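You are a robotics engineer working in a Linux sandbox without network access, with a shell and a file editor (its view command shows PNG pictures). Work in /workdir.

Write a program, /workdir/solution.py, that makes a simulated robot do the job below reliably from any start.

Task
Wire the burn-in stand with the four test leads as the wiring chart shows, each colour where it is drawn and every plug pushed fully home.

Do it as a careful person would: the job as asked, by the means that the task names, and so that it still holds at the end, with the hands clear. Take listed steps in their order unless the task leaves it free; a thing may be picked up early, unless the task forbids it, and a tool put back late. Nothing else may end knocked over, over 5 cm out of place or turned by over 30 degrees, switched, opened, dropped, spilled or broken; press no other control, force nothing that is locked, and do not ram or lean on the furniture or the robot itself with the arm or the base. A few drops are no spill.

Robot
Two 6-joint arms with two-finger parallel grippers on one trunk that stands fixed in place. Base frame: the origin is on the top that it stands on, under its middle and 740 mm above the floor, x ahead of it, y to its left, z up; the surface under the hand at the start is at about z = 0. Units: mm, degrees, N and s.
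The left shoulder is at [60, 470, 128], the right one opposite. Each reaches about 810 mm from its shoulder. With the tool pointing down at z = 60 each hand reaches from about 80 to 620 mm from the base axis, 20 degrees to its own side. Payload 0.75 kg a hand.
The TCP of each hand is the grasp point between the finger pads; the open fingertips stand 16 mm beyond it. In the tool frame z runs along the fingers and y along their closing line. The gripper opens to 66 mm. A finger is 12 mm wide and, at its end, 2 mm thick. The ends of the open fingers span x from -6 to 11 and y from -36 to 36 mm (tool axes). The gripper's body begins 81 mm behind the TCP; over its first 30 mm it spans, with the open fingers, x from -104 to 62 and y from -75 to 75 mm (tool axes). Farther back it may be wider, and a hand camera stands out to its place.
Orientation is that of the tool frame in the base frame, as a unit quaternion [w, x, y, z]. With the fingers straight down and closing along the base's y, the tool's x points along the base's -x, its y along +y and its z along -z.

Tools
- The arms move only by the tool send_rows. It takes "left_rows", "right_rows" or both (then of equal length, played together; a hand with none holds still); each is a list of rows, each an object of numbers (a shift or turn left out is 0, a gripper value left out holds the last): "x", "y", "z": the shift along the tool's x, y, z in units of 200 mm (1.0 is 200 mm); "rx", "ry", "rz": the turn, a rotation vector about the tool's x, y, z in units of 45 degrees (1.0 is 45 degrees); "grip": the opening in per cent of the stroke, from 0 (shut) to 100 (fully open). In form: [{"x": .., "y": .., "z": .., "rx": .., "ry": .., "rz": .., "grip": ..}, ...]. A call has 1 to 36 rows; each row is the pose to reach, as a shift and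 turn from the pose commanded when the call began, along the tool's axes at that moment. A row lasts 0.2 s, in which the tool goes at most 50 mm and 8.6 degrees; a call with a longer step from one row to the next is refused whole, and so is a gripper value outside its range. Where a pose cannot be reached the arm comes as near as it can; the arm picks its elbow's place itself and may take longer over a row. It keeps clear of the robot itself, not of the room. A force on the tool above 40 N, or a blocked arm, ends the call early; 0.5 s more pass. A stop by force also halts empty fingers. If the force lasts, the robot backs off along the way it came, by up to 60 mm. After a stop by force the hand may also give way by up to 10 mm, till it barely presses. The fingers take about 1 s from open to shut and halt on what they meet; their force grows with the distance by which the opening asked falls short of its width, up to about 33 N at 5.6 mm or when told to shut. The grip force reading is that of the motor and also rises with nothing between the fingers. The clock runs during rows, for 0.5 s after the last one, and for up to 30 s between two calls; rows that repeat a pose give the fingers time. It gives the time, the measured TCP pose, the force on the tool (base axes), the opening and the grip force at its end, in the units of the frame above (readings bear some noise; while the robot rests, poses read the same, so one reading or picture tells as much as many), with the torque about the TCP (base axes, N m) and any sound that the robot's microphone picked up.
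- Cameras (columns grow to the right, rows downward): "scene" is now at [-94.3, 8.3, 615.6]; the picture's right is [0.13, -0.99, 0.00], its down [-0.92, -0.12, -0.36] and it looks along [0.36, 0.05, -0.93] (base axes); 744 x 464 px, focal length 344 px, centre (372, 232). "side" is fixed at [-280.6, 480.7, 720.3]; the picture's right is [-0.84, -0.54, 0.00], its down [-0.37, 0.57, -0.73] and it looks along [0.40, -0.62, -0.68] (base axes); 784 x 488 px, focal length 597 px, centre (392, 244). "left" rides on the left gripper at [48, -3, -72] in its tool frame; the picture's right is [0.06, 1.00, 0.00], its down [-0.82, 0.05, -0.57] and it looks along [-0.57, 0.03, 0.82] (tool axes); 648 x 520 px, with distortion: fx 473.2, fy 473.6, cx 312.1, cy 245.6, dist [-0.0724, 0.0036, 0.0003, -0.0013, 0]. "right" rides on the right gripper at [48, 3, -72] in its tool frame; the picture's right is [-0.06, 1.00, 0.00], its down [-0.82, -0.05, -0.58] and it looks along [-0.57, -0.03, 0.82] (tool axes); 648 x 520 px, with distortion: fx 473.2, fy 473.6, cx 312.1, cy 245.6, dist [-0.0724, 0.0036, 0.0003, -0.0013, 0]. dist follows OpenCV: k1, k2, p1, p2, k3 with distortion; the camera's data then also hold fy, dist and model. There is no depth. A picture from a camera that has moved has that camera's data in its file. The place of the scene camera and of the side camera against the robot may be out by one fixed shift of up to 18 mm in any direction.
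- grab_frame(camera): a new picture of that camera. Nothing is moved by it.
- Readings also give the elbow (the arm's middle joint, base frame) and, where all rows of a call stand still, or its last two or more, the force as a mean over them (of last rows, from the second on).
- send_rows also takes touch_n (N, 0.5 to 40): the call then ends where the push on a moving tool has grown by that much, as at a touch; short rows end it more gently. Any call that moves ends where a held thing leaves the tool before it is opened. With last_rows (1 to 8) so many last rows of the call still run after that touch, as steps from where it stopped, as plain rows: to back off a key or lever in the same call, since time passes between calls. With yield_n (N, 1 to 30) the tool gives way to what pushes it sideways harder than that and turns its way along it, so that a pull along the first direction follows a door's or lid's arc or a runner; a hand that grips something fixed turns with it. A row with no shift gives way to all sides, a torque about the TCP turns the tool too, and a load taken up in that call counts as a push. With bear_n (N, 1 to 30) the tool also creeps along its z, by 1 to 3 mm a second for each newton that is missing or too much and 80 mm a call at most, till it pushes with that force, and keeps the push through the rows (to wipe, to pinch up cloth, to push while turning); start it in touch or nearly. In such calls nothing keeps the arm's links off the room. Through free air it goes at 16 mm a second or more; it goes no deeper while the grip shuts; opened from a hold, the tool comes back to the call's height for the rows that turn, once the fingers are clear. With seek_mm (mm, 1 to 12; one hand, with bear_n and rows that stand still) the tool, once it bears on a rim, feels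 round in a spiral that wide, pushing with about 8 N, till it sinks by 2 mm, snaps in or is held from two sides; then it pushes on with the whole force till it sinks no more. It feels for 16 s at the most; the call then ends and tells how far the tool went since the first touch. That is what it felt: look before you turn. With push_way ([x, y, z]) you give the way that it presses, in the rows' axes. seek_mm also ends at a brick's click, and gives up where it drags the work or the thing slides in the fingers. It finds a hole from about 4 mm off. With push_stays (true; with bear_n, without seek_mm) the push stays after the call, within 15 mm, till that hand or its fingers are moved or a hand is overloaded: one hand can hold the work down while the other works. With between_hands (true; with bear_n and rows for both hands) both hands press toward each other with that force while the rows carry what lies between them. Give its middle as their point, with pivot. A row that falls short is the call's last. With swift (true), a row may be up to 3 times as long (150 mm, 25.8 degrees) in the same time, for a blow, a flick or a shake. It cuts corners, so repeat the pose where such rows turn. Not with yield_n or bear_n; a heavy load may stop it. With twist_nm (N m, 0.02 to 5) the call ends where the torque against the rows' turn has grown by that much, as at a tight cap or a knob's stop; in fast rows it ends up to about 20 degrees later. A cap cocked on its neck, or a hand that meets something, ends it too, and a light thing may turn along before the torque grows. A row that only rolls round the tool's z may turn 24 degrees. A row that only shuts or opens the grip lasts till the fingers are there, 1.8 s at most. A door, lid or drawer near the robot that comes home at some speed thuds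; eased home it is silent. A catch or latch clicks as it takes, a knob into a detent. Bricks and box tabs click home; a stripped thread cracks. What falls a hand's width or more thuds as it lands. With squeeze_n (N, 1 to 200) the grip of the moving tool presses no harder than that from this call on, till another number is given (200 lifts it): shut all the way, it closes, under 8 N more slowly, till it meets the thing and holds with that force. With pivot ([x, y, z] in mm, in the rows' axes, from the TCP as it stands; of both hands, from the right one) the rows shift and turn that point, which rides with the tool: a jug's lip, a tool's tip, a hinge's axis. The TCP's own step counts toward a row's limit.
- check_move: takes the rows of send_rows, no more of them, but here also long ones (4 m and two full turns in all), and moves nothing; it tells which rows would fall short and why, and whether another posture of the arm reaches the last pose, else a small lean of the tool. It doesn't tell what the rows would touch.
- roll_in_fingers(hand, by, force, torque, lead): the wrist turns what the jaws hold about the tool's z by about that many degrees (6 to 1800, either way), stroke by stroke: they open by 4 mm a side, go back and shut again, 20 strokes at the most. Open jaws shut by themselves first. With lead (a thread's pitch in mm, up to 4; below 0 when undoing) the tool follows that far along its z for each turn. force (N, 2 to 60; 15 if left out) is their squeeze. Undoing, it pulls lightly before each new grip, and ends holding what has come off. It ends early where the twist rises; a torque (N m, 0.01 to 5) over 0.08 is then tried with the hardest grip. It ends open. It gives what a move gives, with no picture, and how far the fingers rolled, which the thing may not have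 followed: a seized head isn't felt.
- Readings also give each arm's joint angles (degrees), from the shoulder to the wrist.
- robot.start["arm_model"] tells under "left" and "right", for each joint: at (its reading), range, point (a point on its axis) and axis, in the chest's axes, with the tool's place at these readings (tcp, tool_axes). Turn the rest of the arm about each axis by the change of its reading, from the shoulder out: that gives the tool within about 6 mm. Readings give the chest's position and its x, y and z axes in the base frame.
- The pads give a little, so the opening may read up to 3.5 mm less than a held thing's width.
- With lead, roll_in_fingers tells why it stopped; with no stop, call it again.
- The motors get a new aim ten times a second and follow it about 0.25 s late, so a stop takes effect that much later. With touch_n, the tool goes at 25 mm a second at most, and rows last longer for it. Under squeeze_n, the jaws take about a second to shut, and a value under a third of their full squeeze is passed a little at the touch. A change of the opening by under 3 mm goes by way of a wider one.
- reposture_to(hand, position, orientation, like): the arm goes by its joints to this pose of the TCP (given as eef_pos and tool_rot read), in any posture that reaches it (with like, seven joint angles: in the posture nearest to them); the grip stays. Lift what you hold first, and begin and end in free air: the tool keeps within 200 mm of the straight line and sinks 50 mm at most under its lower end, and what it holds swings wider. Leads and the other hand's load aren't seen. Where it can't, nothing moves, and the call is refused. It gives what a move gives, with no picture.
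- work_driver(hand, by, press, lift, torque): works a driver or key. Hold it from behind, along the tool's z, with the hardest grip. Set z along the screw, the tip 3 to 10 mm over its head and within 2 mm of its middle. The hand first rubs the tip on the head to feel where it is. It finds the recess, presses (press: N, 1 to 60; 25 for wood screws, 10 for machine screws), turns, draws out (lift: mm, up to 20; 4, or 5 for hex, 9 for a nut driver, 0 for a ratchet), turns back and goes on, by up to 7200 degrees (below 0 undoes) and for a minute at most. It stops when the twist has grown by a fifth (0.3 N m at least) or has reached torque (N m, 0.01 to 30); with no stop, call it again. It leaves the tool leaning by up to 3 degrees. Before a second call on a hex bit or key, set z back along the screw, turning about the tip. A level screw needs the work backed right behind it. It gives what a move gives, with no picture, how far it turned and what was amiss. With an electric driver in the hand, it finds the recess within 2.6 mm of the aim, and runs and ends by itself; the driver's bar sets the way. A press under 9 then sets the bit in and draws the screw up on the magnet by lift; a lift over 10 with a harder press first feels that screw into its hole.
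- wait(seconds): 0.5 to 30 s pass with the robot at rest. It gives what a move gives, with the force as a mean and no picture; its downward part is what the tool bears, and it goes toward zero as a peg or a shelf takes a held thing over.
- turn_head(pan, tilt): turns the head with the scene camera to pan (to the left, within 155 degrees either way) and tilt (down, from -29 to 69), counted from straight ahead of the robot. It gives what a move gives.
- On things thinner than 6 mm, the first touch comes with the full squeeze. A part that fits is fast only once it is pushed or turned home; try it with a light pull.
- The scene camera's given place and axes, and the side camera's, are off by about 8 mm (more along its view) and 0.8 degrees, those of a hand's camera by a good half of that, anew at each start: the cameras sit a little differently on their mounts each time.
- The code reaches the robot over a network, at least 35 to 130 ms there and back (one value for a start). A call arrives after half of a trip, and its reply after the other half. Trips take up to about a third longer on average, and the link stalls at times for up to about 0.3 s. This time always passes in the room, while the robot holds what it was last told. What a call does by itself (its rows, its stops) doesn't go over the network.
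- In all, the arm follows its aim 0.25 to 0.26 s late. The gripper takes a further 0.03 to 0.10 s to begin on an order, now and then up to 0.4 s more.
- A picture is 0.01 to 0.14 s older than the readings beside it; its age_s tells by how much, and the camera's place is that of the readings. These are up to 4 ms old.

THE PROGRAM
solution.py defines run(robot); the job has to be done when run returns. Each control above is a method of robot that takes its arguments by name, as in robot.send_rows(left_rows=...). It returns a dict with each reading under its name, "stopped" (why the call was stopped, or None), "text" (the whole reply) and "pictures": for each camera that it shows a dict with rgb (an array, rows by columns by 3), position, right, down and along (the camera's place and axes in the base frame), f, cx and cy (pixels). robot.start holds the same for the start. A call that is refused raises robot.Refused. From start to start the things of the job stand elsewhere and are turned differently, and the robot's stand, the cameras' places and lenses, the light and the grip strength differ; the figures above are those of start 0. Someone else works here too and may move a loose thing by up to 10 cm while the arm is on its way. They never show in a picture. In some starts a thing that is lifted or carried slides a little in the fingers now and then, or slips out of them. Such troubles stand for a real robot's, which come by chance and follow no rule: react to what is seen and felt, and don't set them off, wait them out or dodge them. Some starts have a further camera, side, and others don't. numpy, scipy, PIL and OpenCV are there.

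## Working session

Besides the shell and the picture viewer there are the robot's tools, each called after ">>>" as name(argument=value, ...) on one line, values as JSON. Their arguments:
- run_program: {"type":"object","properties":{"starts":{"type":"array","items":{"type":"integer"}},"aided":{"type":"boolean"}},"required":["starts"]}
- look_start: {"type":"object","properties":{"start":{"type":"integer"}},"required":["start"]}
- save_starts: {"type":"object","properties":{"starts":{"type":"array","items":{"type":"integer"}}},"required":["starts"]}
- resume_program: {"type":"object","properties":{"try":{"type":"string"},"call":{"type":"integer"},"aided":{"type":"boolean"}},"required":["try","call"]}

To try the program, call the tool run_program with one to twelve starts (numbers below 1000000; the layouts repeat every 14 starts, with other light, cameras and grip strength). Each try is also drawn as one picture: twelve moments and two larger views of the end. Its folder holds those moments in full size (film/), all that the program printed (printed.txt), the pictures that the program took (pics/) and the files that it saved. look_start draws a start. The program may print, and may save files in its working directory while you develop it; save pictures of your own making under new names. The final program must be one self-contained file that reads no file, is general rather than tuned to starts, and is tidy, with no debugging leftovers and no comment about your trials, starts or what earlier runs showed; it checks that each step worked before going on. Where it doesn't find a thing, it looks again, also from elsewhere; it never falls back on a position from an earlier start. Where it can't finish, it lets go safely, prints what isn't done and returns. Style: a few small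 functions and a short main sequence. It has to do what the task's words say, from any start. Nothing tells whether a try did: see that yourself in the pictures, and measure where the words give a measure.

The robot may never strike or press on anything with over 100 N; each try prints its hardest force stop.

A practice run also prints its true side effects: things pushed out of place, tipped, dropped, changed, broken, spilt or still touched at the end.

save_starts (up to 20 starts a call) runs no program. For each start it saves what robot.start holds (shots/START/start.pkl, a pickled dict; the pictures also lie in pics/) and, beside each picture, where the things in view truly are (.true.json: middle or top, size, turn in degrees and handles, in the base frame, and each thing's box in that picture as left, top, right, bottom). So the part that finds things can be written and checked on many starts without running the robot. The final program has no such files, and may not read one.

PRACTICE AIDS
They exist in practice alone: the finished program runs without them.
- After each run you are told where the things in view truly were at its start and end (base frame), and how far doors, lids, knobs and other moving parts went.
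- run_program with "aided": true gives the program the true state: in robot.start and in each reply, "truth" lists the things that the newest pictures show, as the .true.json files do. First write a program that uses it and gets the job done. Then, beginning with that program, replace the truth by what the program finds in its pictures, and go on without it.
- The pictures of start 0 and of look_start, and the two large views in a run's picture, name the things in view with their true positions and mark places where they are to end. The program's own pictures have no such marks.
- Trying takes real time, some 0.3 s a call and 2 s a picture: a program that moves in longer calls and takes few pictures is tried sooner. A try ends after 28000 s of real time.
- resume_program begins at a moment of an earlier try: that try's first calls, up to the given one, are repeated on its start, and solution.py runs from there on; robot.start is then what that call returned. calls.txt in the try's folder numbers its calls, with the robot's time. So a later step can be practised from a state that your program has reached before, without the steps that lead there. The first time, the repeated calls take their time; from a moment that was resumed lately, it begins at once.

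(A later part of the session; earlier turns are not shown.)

```bash
cd /workdir && wc -l main.py && sed -n 1,470p main.py
```

```text
915 main.py
"""Wires the burn-in stand as its chart shows, guided by the two hand cameras.

The arms' readings are only roughly true, so each grasp and each insertion is steered by what one
camera sees of the fingers, the plug and the socket together. Units: mm, degrees, N.
"""
import cv2
import numpy as np
from scipy.ndimage import map_coordinates
from scipy.spatial.transform import Rotation

X, Y, Z = np.eye(3)
COLOURS = ("red", "yellow", "blue", "black")
# A plug's frame is at the middle of its body, with x toward the pin.
BODY_HALF, BODY_SIDE, BODY_ROUND, BOOT, PIN = 14.9, 6.4, 2.4, 10.0, 18.0
TIP = (BODY_HALF + PIN) * X
CABLE = 460
# A socket's frame is at the middle of its coloured disc, with x into the hole.
DISC = {"red": 10.2, "yellow": 10.2, "blue": 10.2, "black": 10.45}
# Outline of the finger on the tool's +y side, with y counted from its pad.
FINGER = np.array([[16.4, 19, -30], [6.8, 0, 16], [-2.9, -0.3, 16], [-20.6, 3.8, -40]])
BOX_TOP = 115
TILT = 18  # the fingers point this far forward, which keeps the gripper off the boxes
# Tilt and roll of the fingers on a plug, the best first.
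GRIPS = [(TILT, 0), (26, 0), (TILT, 15), (TILT, -15), (26, 15), (26, -15), (0, 0), (0, 15), (0, -15), (-15, 0)]
# Where along a plug the fingers may take it, and how much speaks against that. The last two are on its cable.
SLIDES = {0: 0.0, -6: 0.01, 5: 0.01, -42: 0.08, -60: 0.09}
CRUISE, CARRY = 135, 85  # heights for moving about, empty and with a plug
AJAR = 40  # per cent of the opening that clears a plug but not its neighbours


# ---------------------------------------------------------------- geometry

def turn(degrees):
    return Rotation.from_rotvec(np.array(degrees, float), degrees=True).as_matrix()


def turn_of(matrix):
    return Rotation.from_matrix(matrix).as_rotvec(degrees=True)


def unit(v):
    return v / np.linalg.norm(v, axis=-1, keepdims=True)


def length(v):
    return float(np.linalg.norm(v))


def pointing(tilt, heading=0.0, roll=0.0):
    """Tool axes with the fingers down, tilted forward toward a heading and rolled about it."""
    return turn(heading * Z) @ turn(roll * X) @ turn(-tilt * Y) @ np.diag([-1.0, 1, -1])


class Pose:
    """A place and axes. A fitted one also tells what share of its outline was seen and lay on edges."""

    def __init__(self, place=(0, 0, 0), axes=np.eye(3), seen=0.0, agree=0.0):
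        self.place, self.axes, self.seen, self.agree = np.array(place, float), axes, seen, agree

    def __matmul__(self, inner):
        return Pose(self.at(inner.place), self.axes @ inner.axes, inner.seen, inner.agree)

    def at(self, points):
        return self.place + np.asarray(points, float) @ self.axes.T

    def of(self, points):
        return (np.asarray(points, float) - self.place) @ self.axes

    def inverse(self):
        return Pose(self.of(np.zeros(3)), self.axes.T)

    def shifted(self, shift):
        return Pose(self.place + shift, self.axes)

    def heading(self):
        return np.degrees(np.arctan2(self.axes[1, 0], self.axes[0, 0]))


# ---------------------------------------------------------------- pictures

def sample(image, pixels):
    return map_coordinates(image, [pixels[..., 1], pixels[..., 0]], order=1, mode="nearest")


def closed(image, size):
    return cv2.morphologyEx(image, cv2.MORPH_CLOSE, np.ones((size, size), np.uint8))


class View:
    """A white-balanced picture, its camera, and which parts of it the hand hides."""

    def __init__(self, picture):
        rgb = cv2.GaussianBlur(np.asarray(picture["rgb"], np.float32), (0, 0), 0.8)
        grey = rgb.mean(2)
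        self.rgb = rgb / np.median(rgb[grey >= np.percentile(grey, 82)], axis=0)
        r, g, b = np.moveaxis(self.rgb, -1, 0)
        self.shade = {"red": r - np.maximum(g, b), "yellow": np.minimum(r, g) - b,
                      "blue": b - np.maximum(r, g), "black": -self.rgb.max(2)}
        self.lens = np.array([[picture["f"], 0, picture["cx"]], [0, picture["fy"], picture["cy"]], [0, 0, 1.0]])
        self.dist = np.array(picture["dist"], float)
        self.camera = Pose(picture["position"], turn(turn_of(np.c_[picture["right"], picture["down"], picture["along"]])))
        self.hidden = np.zeros(grey.shape, np.uint8)

    def project(self, points):
        p = self.camera.of(points)
        x, y = np.moveaxis(p[..., :2] / np.maximum(p[..., 2:], 1), -1, 0)
        r2 = np.minimum(x * x + y * y, 2)
        k1, k2, p1, p2, k3 = self.dist
        k = 1 + r2 * (k1 + r2 * (k2 + r2 * k3))
        u = x * k + 2 * p1 * x * y + p2 * (r2 + 2 * x * x)
        v = y * k + 2 * p2 * x * y + p1 * (r2 + 2 * y * y)
        return np.stack([u, v], -1) * np.diag(self.lens)[:2] + self.lens[:2, 2]

    def ray(self, pixels):
        flat = cv2.undistortPoints(np.array(pixels, float).reshape(-1, 1, 2), self.lens, self.dist)[:, 0]
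        return unit(np.c_[flat, np.ones(len(flat))] @ self.camera.axes.T).reshape(np.shape(pixels)[:-1] + (3,))

    def sees(self, pixels):
        height, width = self.hidden.shape
        u, v = np.moveaxis(np.round(pixels).astype(int), -1, 0)
        inside = (u > 1) & (u < width - 2) & (v > 1) & (v < height - 2)
        return inside & (self.hidden[np.clip(v, 0, height - 1), np.clip(u, 0, width - 1)] == 0)

    def hide(self, points, margin):
        hull = cv2.convexHull(np.round(self.project(points)).astype(np.int32))
        cv2.fillConvexPoly(self.hidden, hull, 1)
        cv2.polylines(self.hidden, [hull], True, 1, 2 * margin)

    def mask(self, colour, darker=0.45):
        top = -self.shade["black"]
        if colour == "black":
            around = closed(np.where(self.hidden, np.float32(0.6), top), 91)
            found = (top < darker * around) & (top - self.rgb.min(2) < 0.17)
        else:
            found = self.shade[colour] > 0.22 * top + 0.04
        return (found & (self.hidden == 0)).astype(np.uint8)


def edge_offsets(image, pixels, normals, reach):
    """How far along each normal an image falls off most steeply, and whether that is an edge."""
    steps = np.arange(-reach - 1.5, reach + 1.6, 0.5)
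    values = sample(image, pixels[:, None] + normals[:, None] * steps[:, None])
    fall, steps = values[:, :-4] - values[:, 4:], steps[2:-2]
    best = np.argmax((fall * np.exp(-0.5 * (steps / reach) ** 2))[:, 1:-1], axis=1) + 1
    a, b, c = (fall[np.arange(len(best)), best + k] for k in (-1, 0, 1))
    return steps[best] + 0.5 * np.clip((a - c) / np.minimum(2 * (a + c - 2 * b), -1e-9), -1, 1), b > 0.025


def fit_outline(view, outline, guess, slack, reaches):
    """Moves a guessed pose till its outline lies on the picture's edges.

    slack: how far it may shift along and turn about each of its axes; reaches: search widths in pixels.
    """
    pose, stiff = guess, np.asarray(slack, float) ** -2
    for reach in reaches:
        points, outs, colour = outline(view.camera.place, pose)
        seen = view.sees(view.project(points))
        if seen.sum() < 10:
            return Pose(guess.place, guess.axes)
        points, outs = points[seen], outs[seen]
        pixels = view.project(points)
        normals = unit(view.project(points + 0.1 * outs) - pixels)
        offsets, sharp = edge_offsets(view.shade[colour], pixels, normals, reach)
        moves = list(guess.axes.T) + [np.radians(np.cross(a, points - pose.place)) for a in guess.axes.T]
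        slope = np.stack([((view.project(points + 0.01 * m) - pixels) * normals).sum(1) * 100 for m in moves], 1)
        away = np.r_[guess.of(pose.place), turn_of(guess.axes.T @ pose.axes)]
        step = np.zeros(6)
        for width in (reach, reach / 2, reach / 3, reach / 3):
            weights = sharp / (1 + ((offsets - slope @ step) / width) ** 2) ** 2
            step = np.linalg.solve(slope.T @ (slope * weights[:, None]) + np.diag(stiff),
                                   slope.T @ (weights * offsets) - stiff * away)
        agree = sharp & (np.abs(offsets - slope @ step) < 1)
        pose = Pose(pose.place + guess.axes @ step[:3], turn(guess.axes @ step[3:]) @ pose.axes, seen.mean(), agree.mean())
    DRAW(view, outline, pose)  #D
    return pose


def best_fit(view, outline, guesses, slack):
    fits = [fit_outline(view, outline, guess, slack, reaches) for guess in guesses for reaches in ((12, 8, 5, 3, 2, 2), (4, 3, 2, 2))]
    return max(fits, key=lambda fit: fit.agree)


def edge_points(eye, starts, ends, inside, count):
    """Points along straight edges, each with the direction that leads out of the outline there."""
    outs = unit(np.cross(ends - starts, starts - eye))
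    outs *= np.sign(((starts - inside) * outs).sum(1, keepdims=True))
    return np.linspace(starts, ends, count, axis=1).reshape(-1, 3), np.repeat(outs, count, axis=0)


def finger_corners(opening, side):
    return (FINGER + opening / 2 * Y) * (1, side, 1)


def open_fingers_outline(eye, pose):
    parts = []
    for side in (1, -1):
        corners = pose.at(finger_corners(66, side))
        starts, spans = corners[[1, 1, 2]], corners[[0, 2, 3]] - corners[[1, 1, 2]]
        parts.append(edge_points(eye, starts + 0.1 * spans, starts + [[.35], [.9], [.45]] * spans, corners.mean(0), 12))
    points, outs = (np.concatenate(part) for part in zip(*parts))
    return points, outs, "black"


def disc_outline(colour):
    angles = np.linspace(0, 2 * np.pi, 64, endpoint=False)
    spokes = np.c_[0 * angles, np.cos(angles), np.sin(angles)]

    def outline(eye, pose):
        points = pose.at(DISC[colour] * spokes)
        outs = unit(np.cross(np.cross(X, spokes) @ pose.axes.T, points - eye))
        return points, outs, colour
    return outline


def body_corners(less=0.0):
    signs = np.array([[x, y, z] for x in (-1, 1) for y in (-1, 1) for z in (-1, 1)])
    return signs * (np.array([BODY_HALF, BODY_SIDE, BODY_SIDE]) - less)


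def plug_outline(colour):
    """The outline of the body and its boot. The pin is left out, since it mirrors what is around it."""
    def outline(eye, pose):
        axis, sight = pose.axes[:, 0], unit(pose.place - eye)
        side = unit(np.cross(axis, sight))
        corners = pose.at(body_corners(BODY_ROUND))
        flat = (corners - eye) @ np.c_[side, np.cross(side, sight)] / ((corners - eye) @ sight)[:, None]
        ring = cv2.convexHull(flat.astype(np.float32), returnPoints=False)[:, 0]
        points, outs = edge_points(eye, corners[ring], corners[np.roll(ring, -1)], pose.place, 14)
        bends = unit(np.linspace(np.roll(outs[::14], 1, axis=0), outs[::14], 6, axis=1)[:, 1:-1].reshape(-1, 3))
        outs = np.r_[outs, bends]
        points = np.r_[points, np.repeat(corners[ring], 4, axis=0)] + BODY_ROUND * outs
        free = (outs @ axis > -0.2) | (np.abs((points - pose.place) @ side) > 4.6)
        share, sides = np.tile(np.linspace(0.35, 0.9, 6), 2)[:, None], np.repeat([side, -side], 6, axis=0)
        boot = pose.place - axis * (BODY_HALF + BOOT * share) + sides * (4.1 - 1.2 * share)
        points = np.r_[points[free], boot]
        return points, np.r_[outs[free], sides], colour
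    return outline


# ---------------------------------------------------------------- finding things

def find_discs(view, colour):
    """The socket discs of one colour that a view shows whole."""
    found = []
    for contour in cv2.findContours(view.mask(colour, 0.72), cv2.RETR_EXTERNAL, cv2.CHAIN_APPROX_NONE)[0]:
        area = cv2.contourArea(contour)
        if not 250 < area < 8000:
            continue
        centre, sizes, _ = cv2.fitEllipse(contour)
        if abs(area / (np.pi / 4 * sizes[0] * sizes[1]) - 1) > 0.1 or max(sizes) > 2.5 * min(sizes):
            continue
        ray = view.ray(centre)
        distance = DISC[colour] * view.lens[0, 0] * np.sqrt(np.pi * abs(ray[0]) / area / (ray @ view.camera.axes[:, 2]) ** 3)
        disc = fit_outline(view, disc_outline(colour), Pose(view.camera.place + ray * distance), (30, 30, 30, .1, 8, 8), (5, 3, 2))
        if disc.agree > 0.8 and disc.seen > 0.7:
            found.append(disc)
    return found


def cover(view, mask, places, axes):
    """How well plugs at these places, with their cables, cover a mask and leave its surroundings bare."""
    inside = np.array([[x, 0, 0] for x in (-44, -40, -36, -22, -18, -12, -6, 0, 6, 12)] + [[x, y, 0] for x in (-11, 11) for y in (-4, 4)])
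    beside = np.array([[x, y, 0] for x in (-12, -4, 4, 12) for y in (-11, 11)] + [[x, y, 0] for x in (-21, 21) for y in (-6, 6)] + [[40, 0, 0], [44, 0, 0]])
    on, off = (sample(mask, view.project(places[..., None, :] + points @ axes.T)).mean(-1) for points in (inside, beside))
    return on - off


def thick_patches(view, mask):
    """The table's points under each patch of a mask that is about as thick as a plug or two."""
    rows, columns = np.indices(mask.shape)
    sink = -np.stack([columns, rows, np.ones_like(rows)], -1) @ (view.camera.axes @ np.linalg.inv(view.lens))[2]
    height = view.camera.place[2] - BODY_SIDE
    scale = height / np.maximum(sink, 1e-3) / view.lens[0, 0]
    thick = (cv2.distanceTransform(mask, cv2.DIST_L2, 5) * scale > 4.6) & (sink > 0.3)
    count, labels = cv2.connectedComponents(thick.astype(np.uint8))
    for patch in (labels == k for k in range(1, count)):
        if 10 < (scale[patch] ** 2).sum() < 900:
            rays = view.ray(np.argwhere(patch)[::patch.sum() // 60 + 1, ::-1])
            yield view.camera.place - rays * height / rays[:, 2:]


def colour_maps(view, colour):
    """Masks of a colour, bridged where other leads cross it, each with a soft map that leaves hidden parts open."""
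    others = np.max([view.mask(c) for c in COLOURS if c != colour], axis=0)
    for darker in (0.45, 0.57, 0.7) if colour == "black" else (1,):
        mask = view.mask(colour, darker)
        mask = closed(mask | others & closed(mask, 15), 5)
        yield mask, cv2.GaussianBlur(np.maximum(mask, np.float32(0.5) * (others | view.hidden)), (0, 0), 2)


def fit_plug(view, colour, soft, places, headings, least):
    """The best first guess at a plug among places and headings, and the fit from it or its reverse if that is good."""
    turns = [turn(angle * Z) for angle in headings]
    scores = np.array([cover(view, soft, places, axes) for axes in turns])
    order = np.argsort(-scores.max(1))
    ways = [order[0]] + [k for k in order if turns[k][:, 0] @ turns[order[0]][:, 0] < 0.7][:1]
    guesses = [Pose(places[scores[k].argmax()], turns[k]) for k in ways]
    fits = [best_fit(view, plug_outline(colour), [guess], (12, 12, 12, 4, 4, 30)) for guess in guesses]
    merits = [fit.agree * fit.seen + cover(view, soft, fit.place, fit.axes) for fit in fits]
    plug = fits[np.argmax(merits)]
    plug.merit = max(merits)  #D
    return guesses[0], [plug] if plug.agree * plug.seen > 0.5 and max(merits) > least else []


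def find_plugs(view, colour):
    """The plugs of one colour that lie on the table."""
    found = []
    for mask, soft in colour_maps(view, colour):
        for places in thick_patches(view, mask):
            while len(places) > 3:
                guess, fits = fit_plug(view, colour, soft, places, range(0, 360, 6), 1.5 if colour == "black" else 1.1)
                found += fits
                places = places[np.any(np.abs(guess.of(places)) > (24, 8, 99), axis=1)]
    return merged(found, 11)


def refind_plug(view, colour, plug, within):
    """A plug as seen from near by, where it is expected within some distance."""
    steps = np.arange(-within, within + 1, 2)
    places = plug.place + np.array([(x, y, 0) for x in steps for y in steps])
    fits = [fit for _, soft in colour_maps(view, colour)
            for fit in fit_plug(view, colour, soft, places, plug.heading() + np.arange(-15, 16, 5), 1)[1]]
    return max(fits, key=lambda fit: fit.agree * fit.seen, default=None)


def on_table(plug, eye):
    """A plug's pose moved along the line of sight onto the table, since its distance is seen poorly from afar."""
    ray = plug.place - eye
    return Pose(eye + ray * (BODY_SIDE - eye[2]) / ray[2], turn(plug.heading() * Z))


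def clutter(view, colour, plug, slide):
    """What share of the ground on which the fingers would come down is covered by cables or plugs."""
    others = [view.mask(c) for c in COLOURS if c != colour or slide > -BODY_HALF]
    ground = [(slide + x, side * y, -3) for x in range(-8, 9, 2) for y in (10, 12, 14, 16) for side in (1, -1)]
    ground += [(slide + x, y, -3) for x in range(-8, 9, 2) for y in range(-8, 9, 2) if slide < -BODY_HALF]
    return sample(np.max(others, axis=0), view.project(plug.at(ground))).mean()


def chart_marks(view):
    """The chart's coloured sockets from left to right, each as (its colour, the colour of the lead drawn to it)."""
    masks = {colour: view.mask(colour, 0.6).astype(np.float32) for colour in COLOURS}
    drawn = closed(np.max(list(masks.values()), axis=0), 3)
    depth = cv2.distanceTransform(drawn.astype(np.uint8), cv2.DIST_L2, 5)
    count, labels, stats, centres = cv2.connectedComponentsWithStats((depth > 5.5).astype(np.uint8))
    fan = np.radians(np.arange(-35, 36, 5))
    down = -np.c_[np.sin(fan), np.cos(fan)]  # the hand cameras' pictures are upside down
    marks = []
    for k in range(1, count):
        radius, centre = depth[labels == k].max(), centres[k]
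        if 6.3 < radius < 16 and max(stats[k, 2:4]) < 2.6 * (radius - 4) and view.ray(centre)[2] > -0.6:
            disc = {c: sample(mask, centre - 0.65 * radius * down).mean() for c, mask in masks.items()}
            line = {c: sample(mask, centre + radius * np.multiply.outer((1.6, 2, 2.4, 2.8), down)).mean(0).max() for c, mask in masks.items()}
            if max(line.values()) > 0.8 and sample(drawn, centre - 1.4 * radius * down).mean() < 0.3:
                marks.append((-centre[0], max(disc, key=disc.get), max(line, key=line.get)))
    return [mark[1:] for mark in sorted(marks)]


def nearest(poses, place, within):
    close = [pose for pose in poses if length(pose.place - place) < within]
    return min(close, key=lambda pose: length(pose.place - place), default=None)


def merged(poses, within):
    """One pose, the best seen, for each group that lies close together."""
    kept = []
    for pose in sorted(poses, key=lambda pose: -pose.agree * pose.seen):
        if not nearest(kept, pose.place, within):
            kept.append(pose)
    return kept


# ---------------------------------------------------------------- a hand

class Trouble(Exception):
    """A step has not worked."""


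class Hand:
    def __init__(self, robot, name):
        self.robot, self.name, self.side = robot, name, 1 if name == "left" else -1
        self.read(robot.start)
        self.mount = self.true_mount = self.tool.inverse() @ View(robot.start["pictures"][name]).camera
        self.held = None  # the held plug's pose in the tool's frame
        self.heard = ""

    def read(self, reply):
        w, x, y, z = reply[self.name + "_tool_rot"]
        self.tool = Pose(reply[self.name + "_eef_pos"], Rotation.from_quat([x, y, z, w]).as_matrix())
        self.opening = reply[self.name + "_gripper_width"]

    def row(self, goal, share=1.0):
        values = np.r_[self.tool.of(goal.place) / 200, turn_of(self.tool.axes.T @ goal.axes) / 45] * share
        return dict(zip(("x", "y", "z", "rx", "ry", "rz"), values.tolist()))

    def send(self, rows, **options):
        reply = self.robot.send_rows(**{self.name + "_rows": rows}, **options)
        self.read(reply)
        self.heard += "".join(line for line in reply["text"].splitlines() if line.startswith("heard"))

    def move(self, goal, step=35.0, **options):
        """Shifts the command by what the tool lacks to its goal, which also takes out sag and friction."""
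        twist = length(turn_of(self.tool.axes.T @ goal.axes))
        count = int(np.clip(np.ceil(max(length(goal.place - self.tool.place) / step, twist / 7)), 1, 35))
        self.send([self.row(goal, k / count) for k in [*range(1, count + 1), count]], **options)

    def settle(self, goal, within):
        for _ in range(4):
            self.move(goal)
            if length(self.tool.place - goal.place) < within:
                break

    def run_up(self, goal, back):
        """Comes to a goal from farther back, so that friction holds every joint on the same side as it goes on."""
        self.send([self.row(goal.shifted(share * back)) for share in (1, 1, 0.5, 0.2, 0, 0)])

    def travel(self, goal, height=CRUISE):
        """Goes up, over and down to a goal."""
        if self.tool.place[2] < height - 25:
            self.move(Pose([*self.tool.place[:2], height], self.tool.axes))
        self.move(Pose([*goal.place[:2], max(height, goal.place[2])], goal.axes))
        self.move(goal)

    def reaches(self, goal):
        """Whether the tool gets to a pose, with some room to spare."""
        rows = [self.row(goal.shifted(spare)) for spare in (70 * Z, 6 * X, 6 * Y, -6 * X, -6 * Y)]
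        return "fall short" not in self.robot.check_move(**{self.name + "_rows": rows})["text"]

    def grip(self, percent):
        self.send([{"grip": percent}] * 2)

    def bear(self, force, way, rows, **options):
        self.send([{}] * rows, bear_n=force, push_way=(self.tool.axes.T @ way).tolist(), **options)

    def park(self):
        """Goes out of the other hand's way, by the joints if the wrist has wound up."""
        goal = Pose([280, 450 * self.side, 300], pointing(0))
        self.travel(goal)
        if length(turn_of(self.tool.axes @ goal.axes.T)) > 20:
            self.read(self.robot.reposture_to(hand=self.name, position=goal.place.tolist(), orientation=[0, 0, 1, 0],
                                              like=[0, 0, 0, 80, 0, 100, 0]))

    def look(self):
        view = View(self.robot.grab_frame(camera=self.name)["pictures"][self.name])
        self.tool = view.camera @ self.mount.inverse()
        view.camera = self.tool @ self.true_mount
        for side in (1, -1):
            corners = finger_corners(self.opening + 1, side)
            root = [corners[1] + 1.45 * (corners[0] - corners[1]), corners[2] + 1.6 * (corners[3] - corners[2]), (-20, 60 * side, -60)]
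            view.hide(self.tool.at(np.r_[corners, root]), 4)
        SEEN(view, self)  #D
        return view

    def look_from(self, goal):
        self.travel(goal)
        return self.look()


# ---------------------------------------------------------------- the survey

class Socket:
    def __init__(self, colour, lead, pose):
        self.colour, self.lead, self.pose = colour, lead, pose
        self.filled_by, self.home, self.failures = None, False, 0


def calibrate(hand):
    """Finds where the camera truly sits from the open fingers, which alone stay dark in all views."""
    hand.grip(100)
    for x in (160, 200, 130):
```

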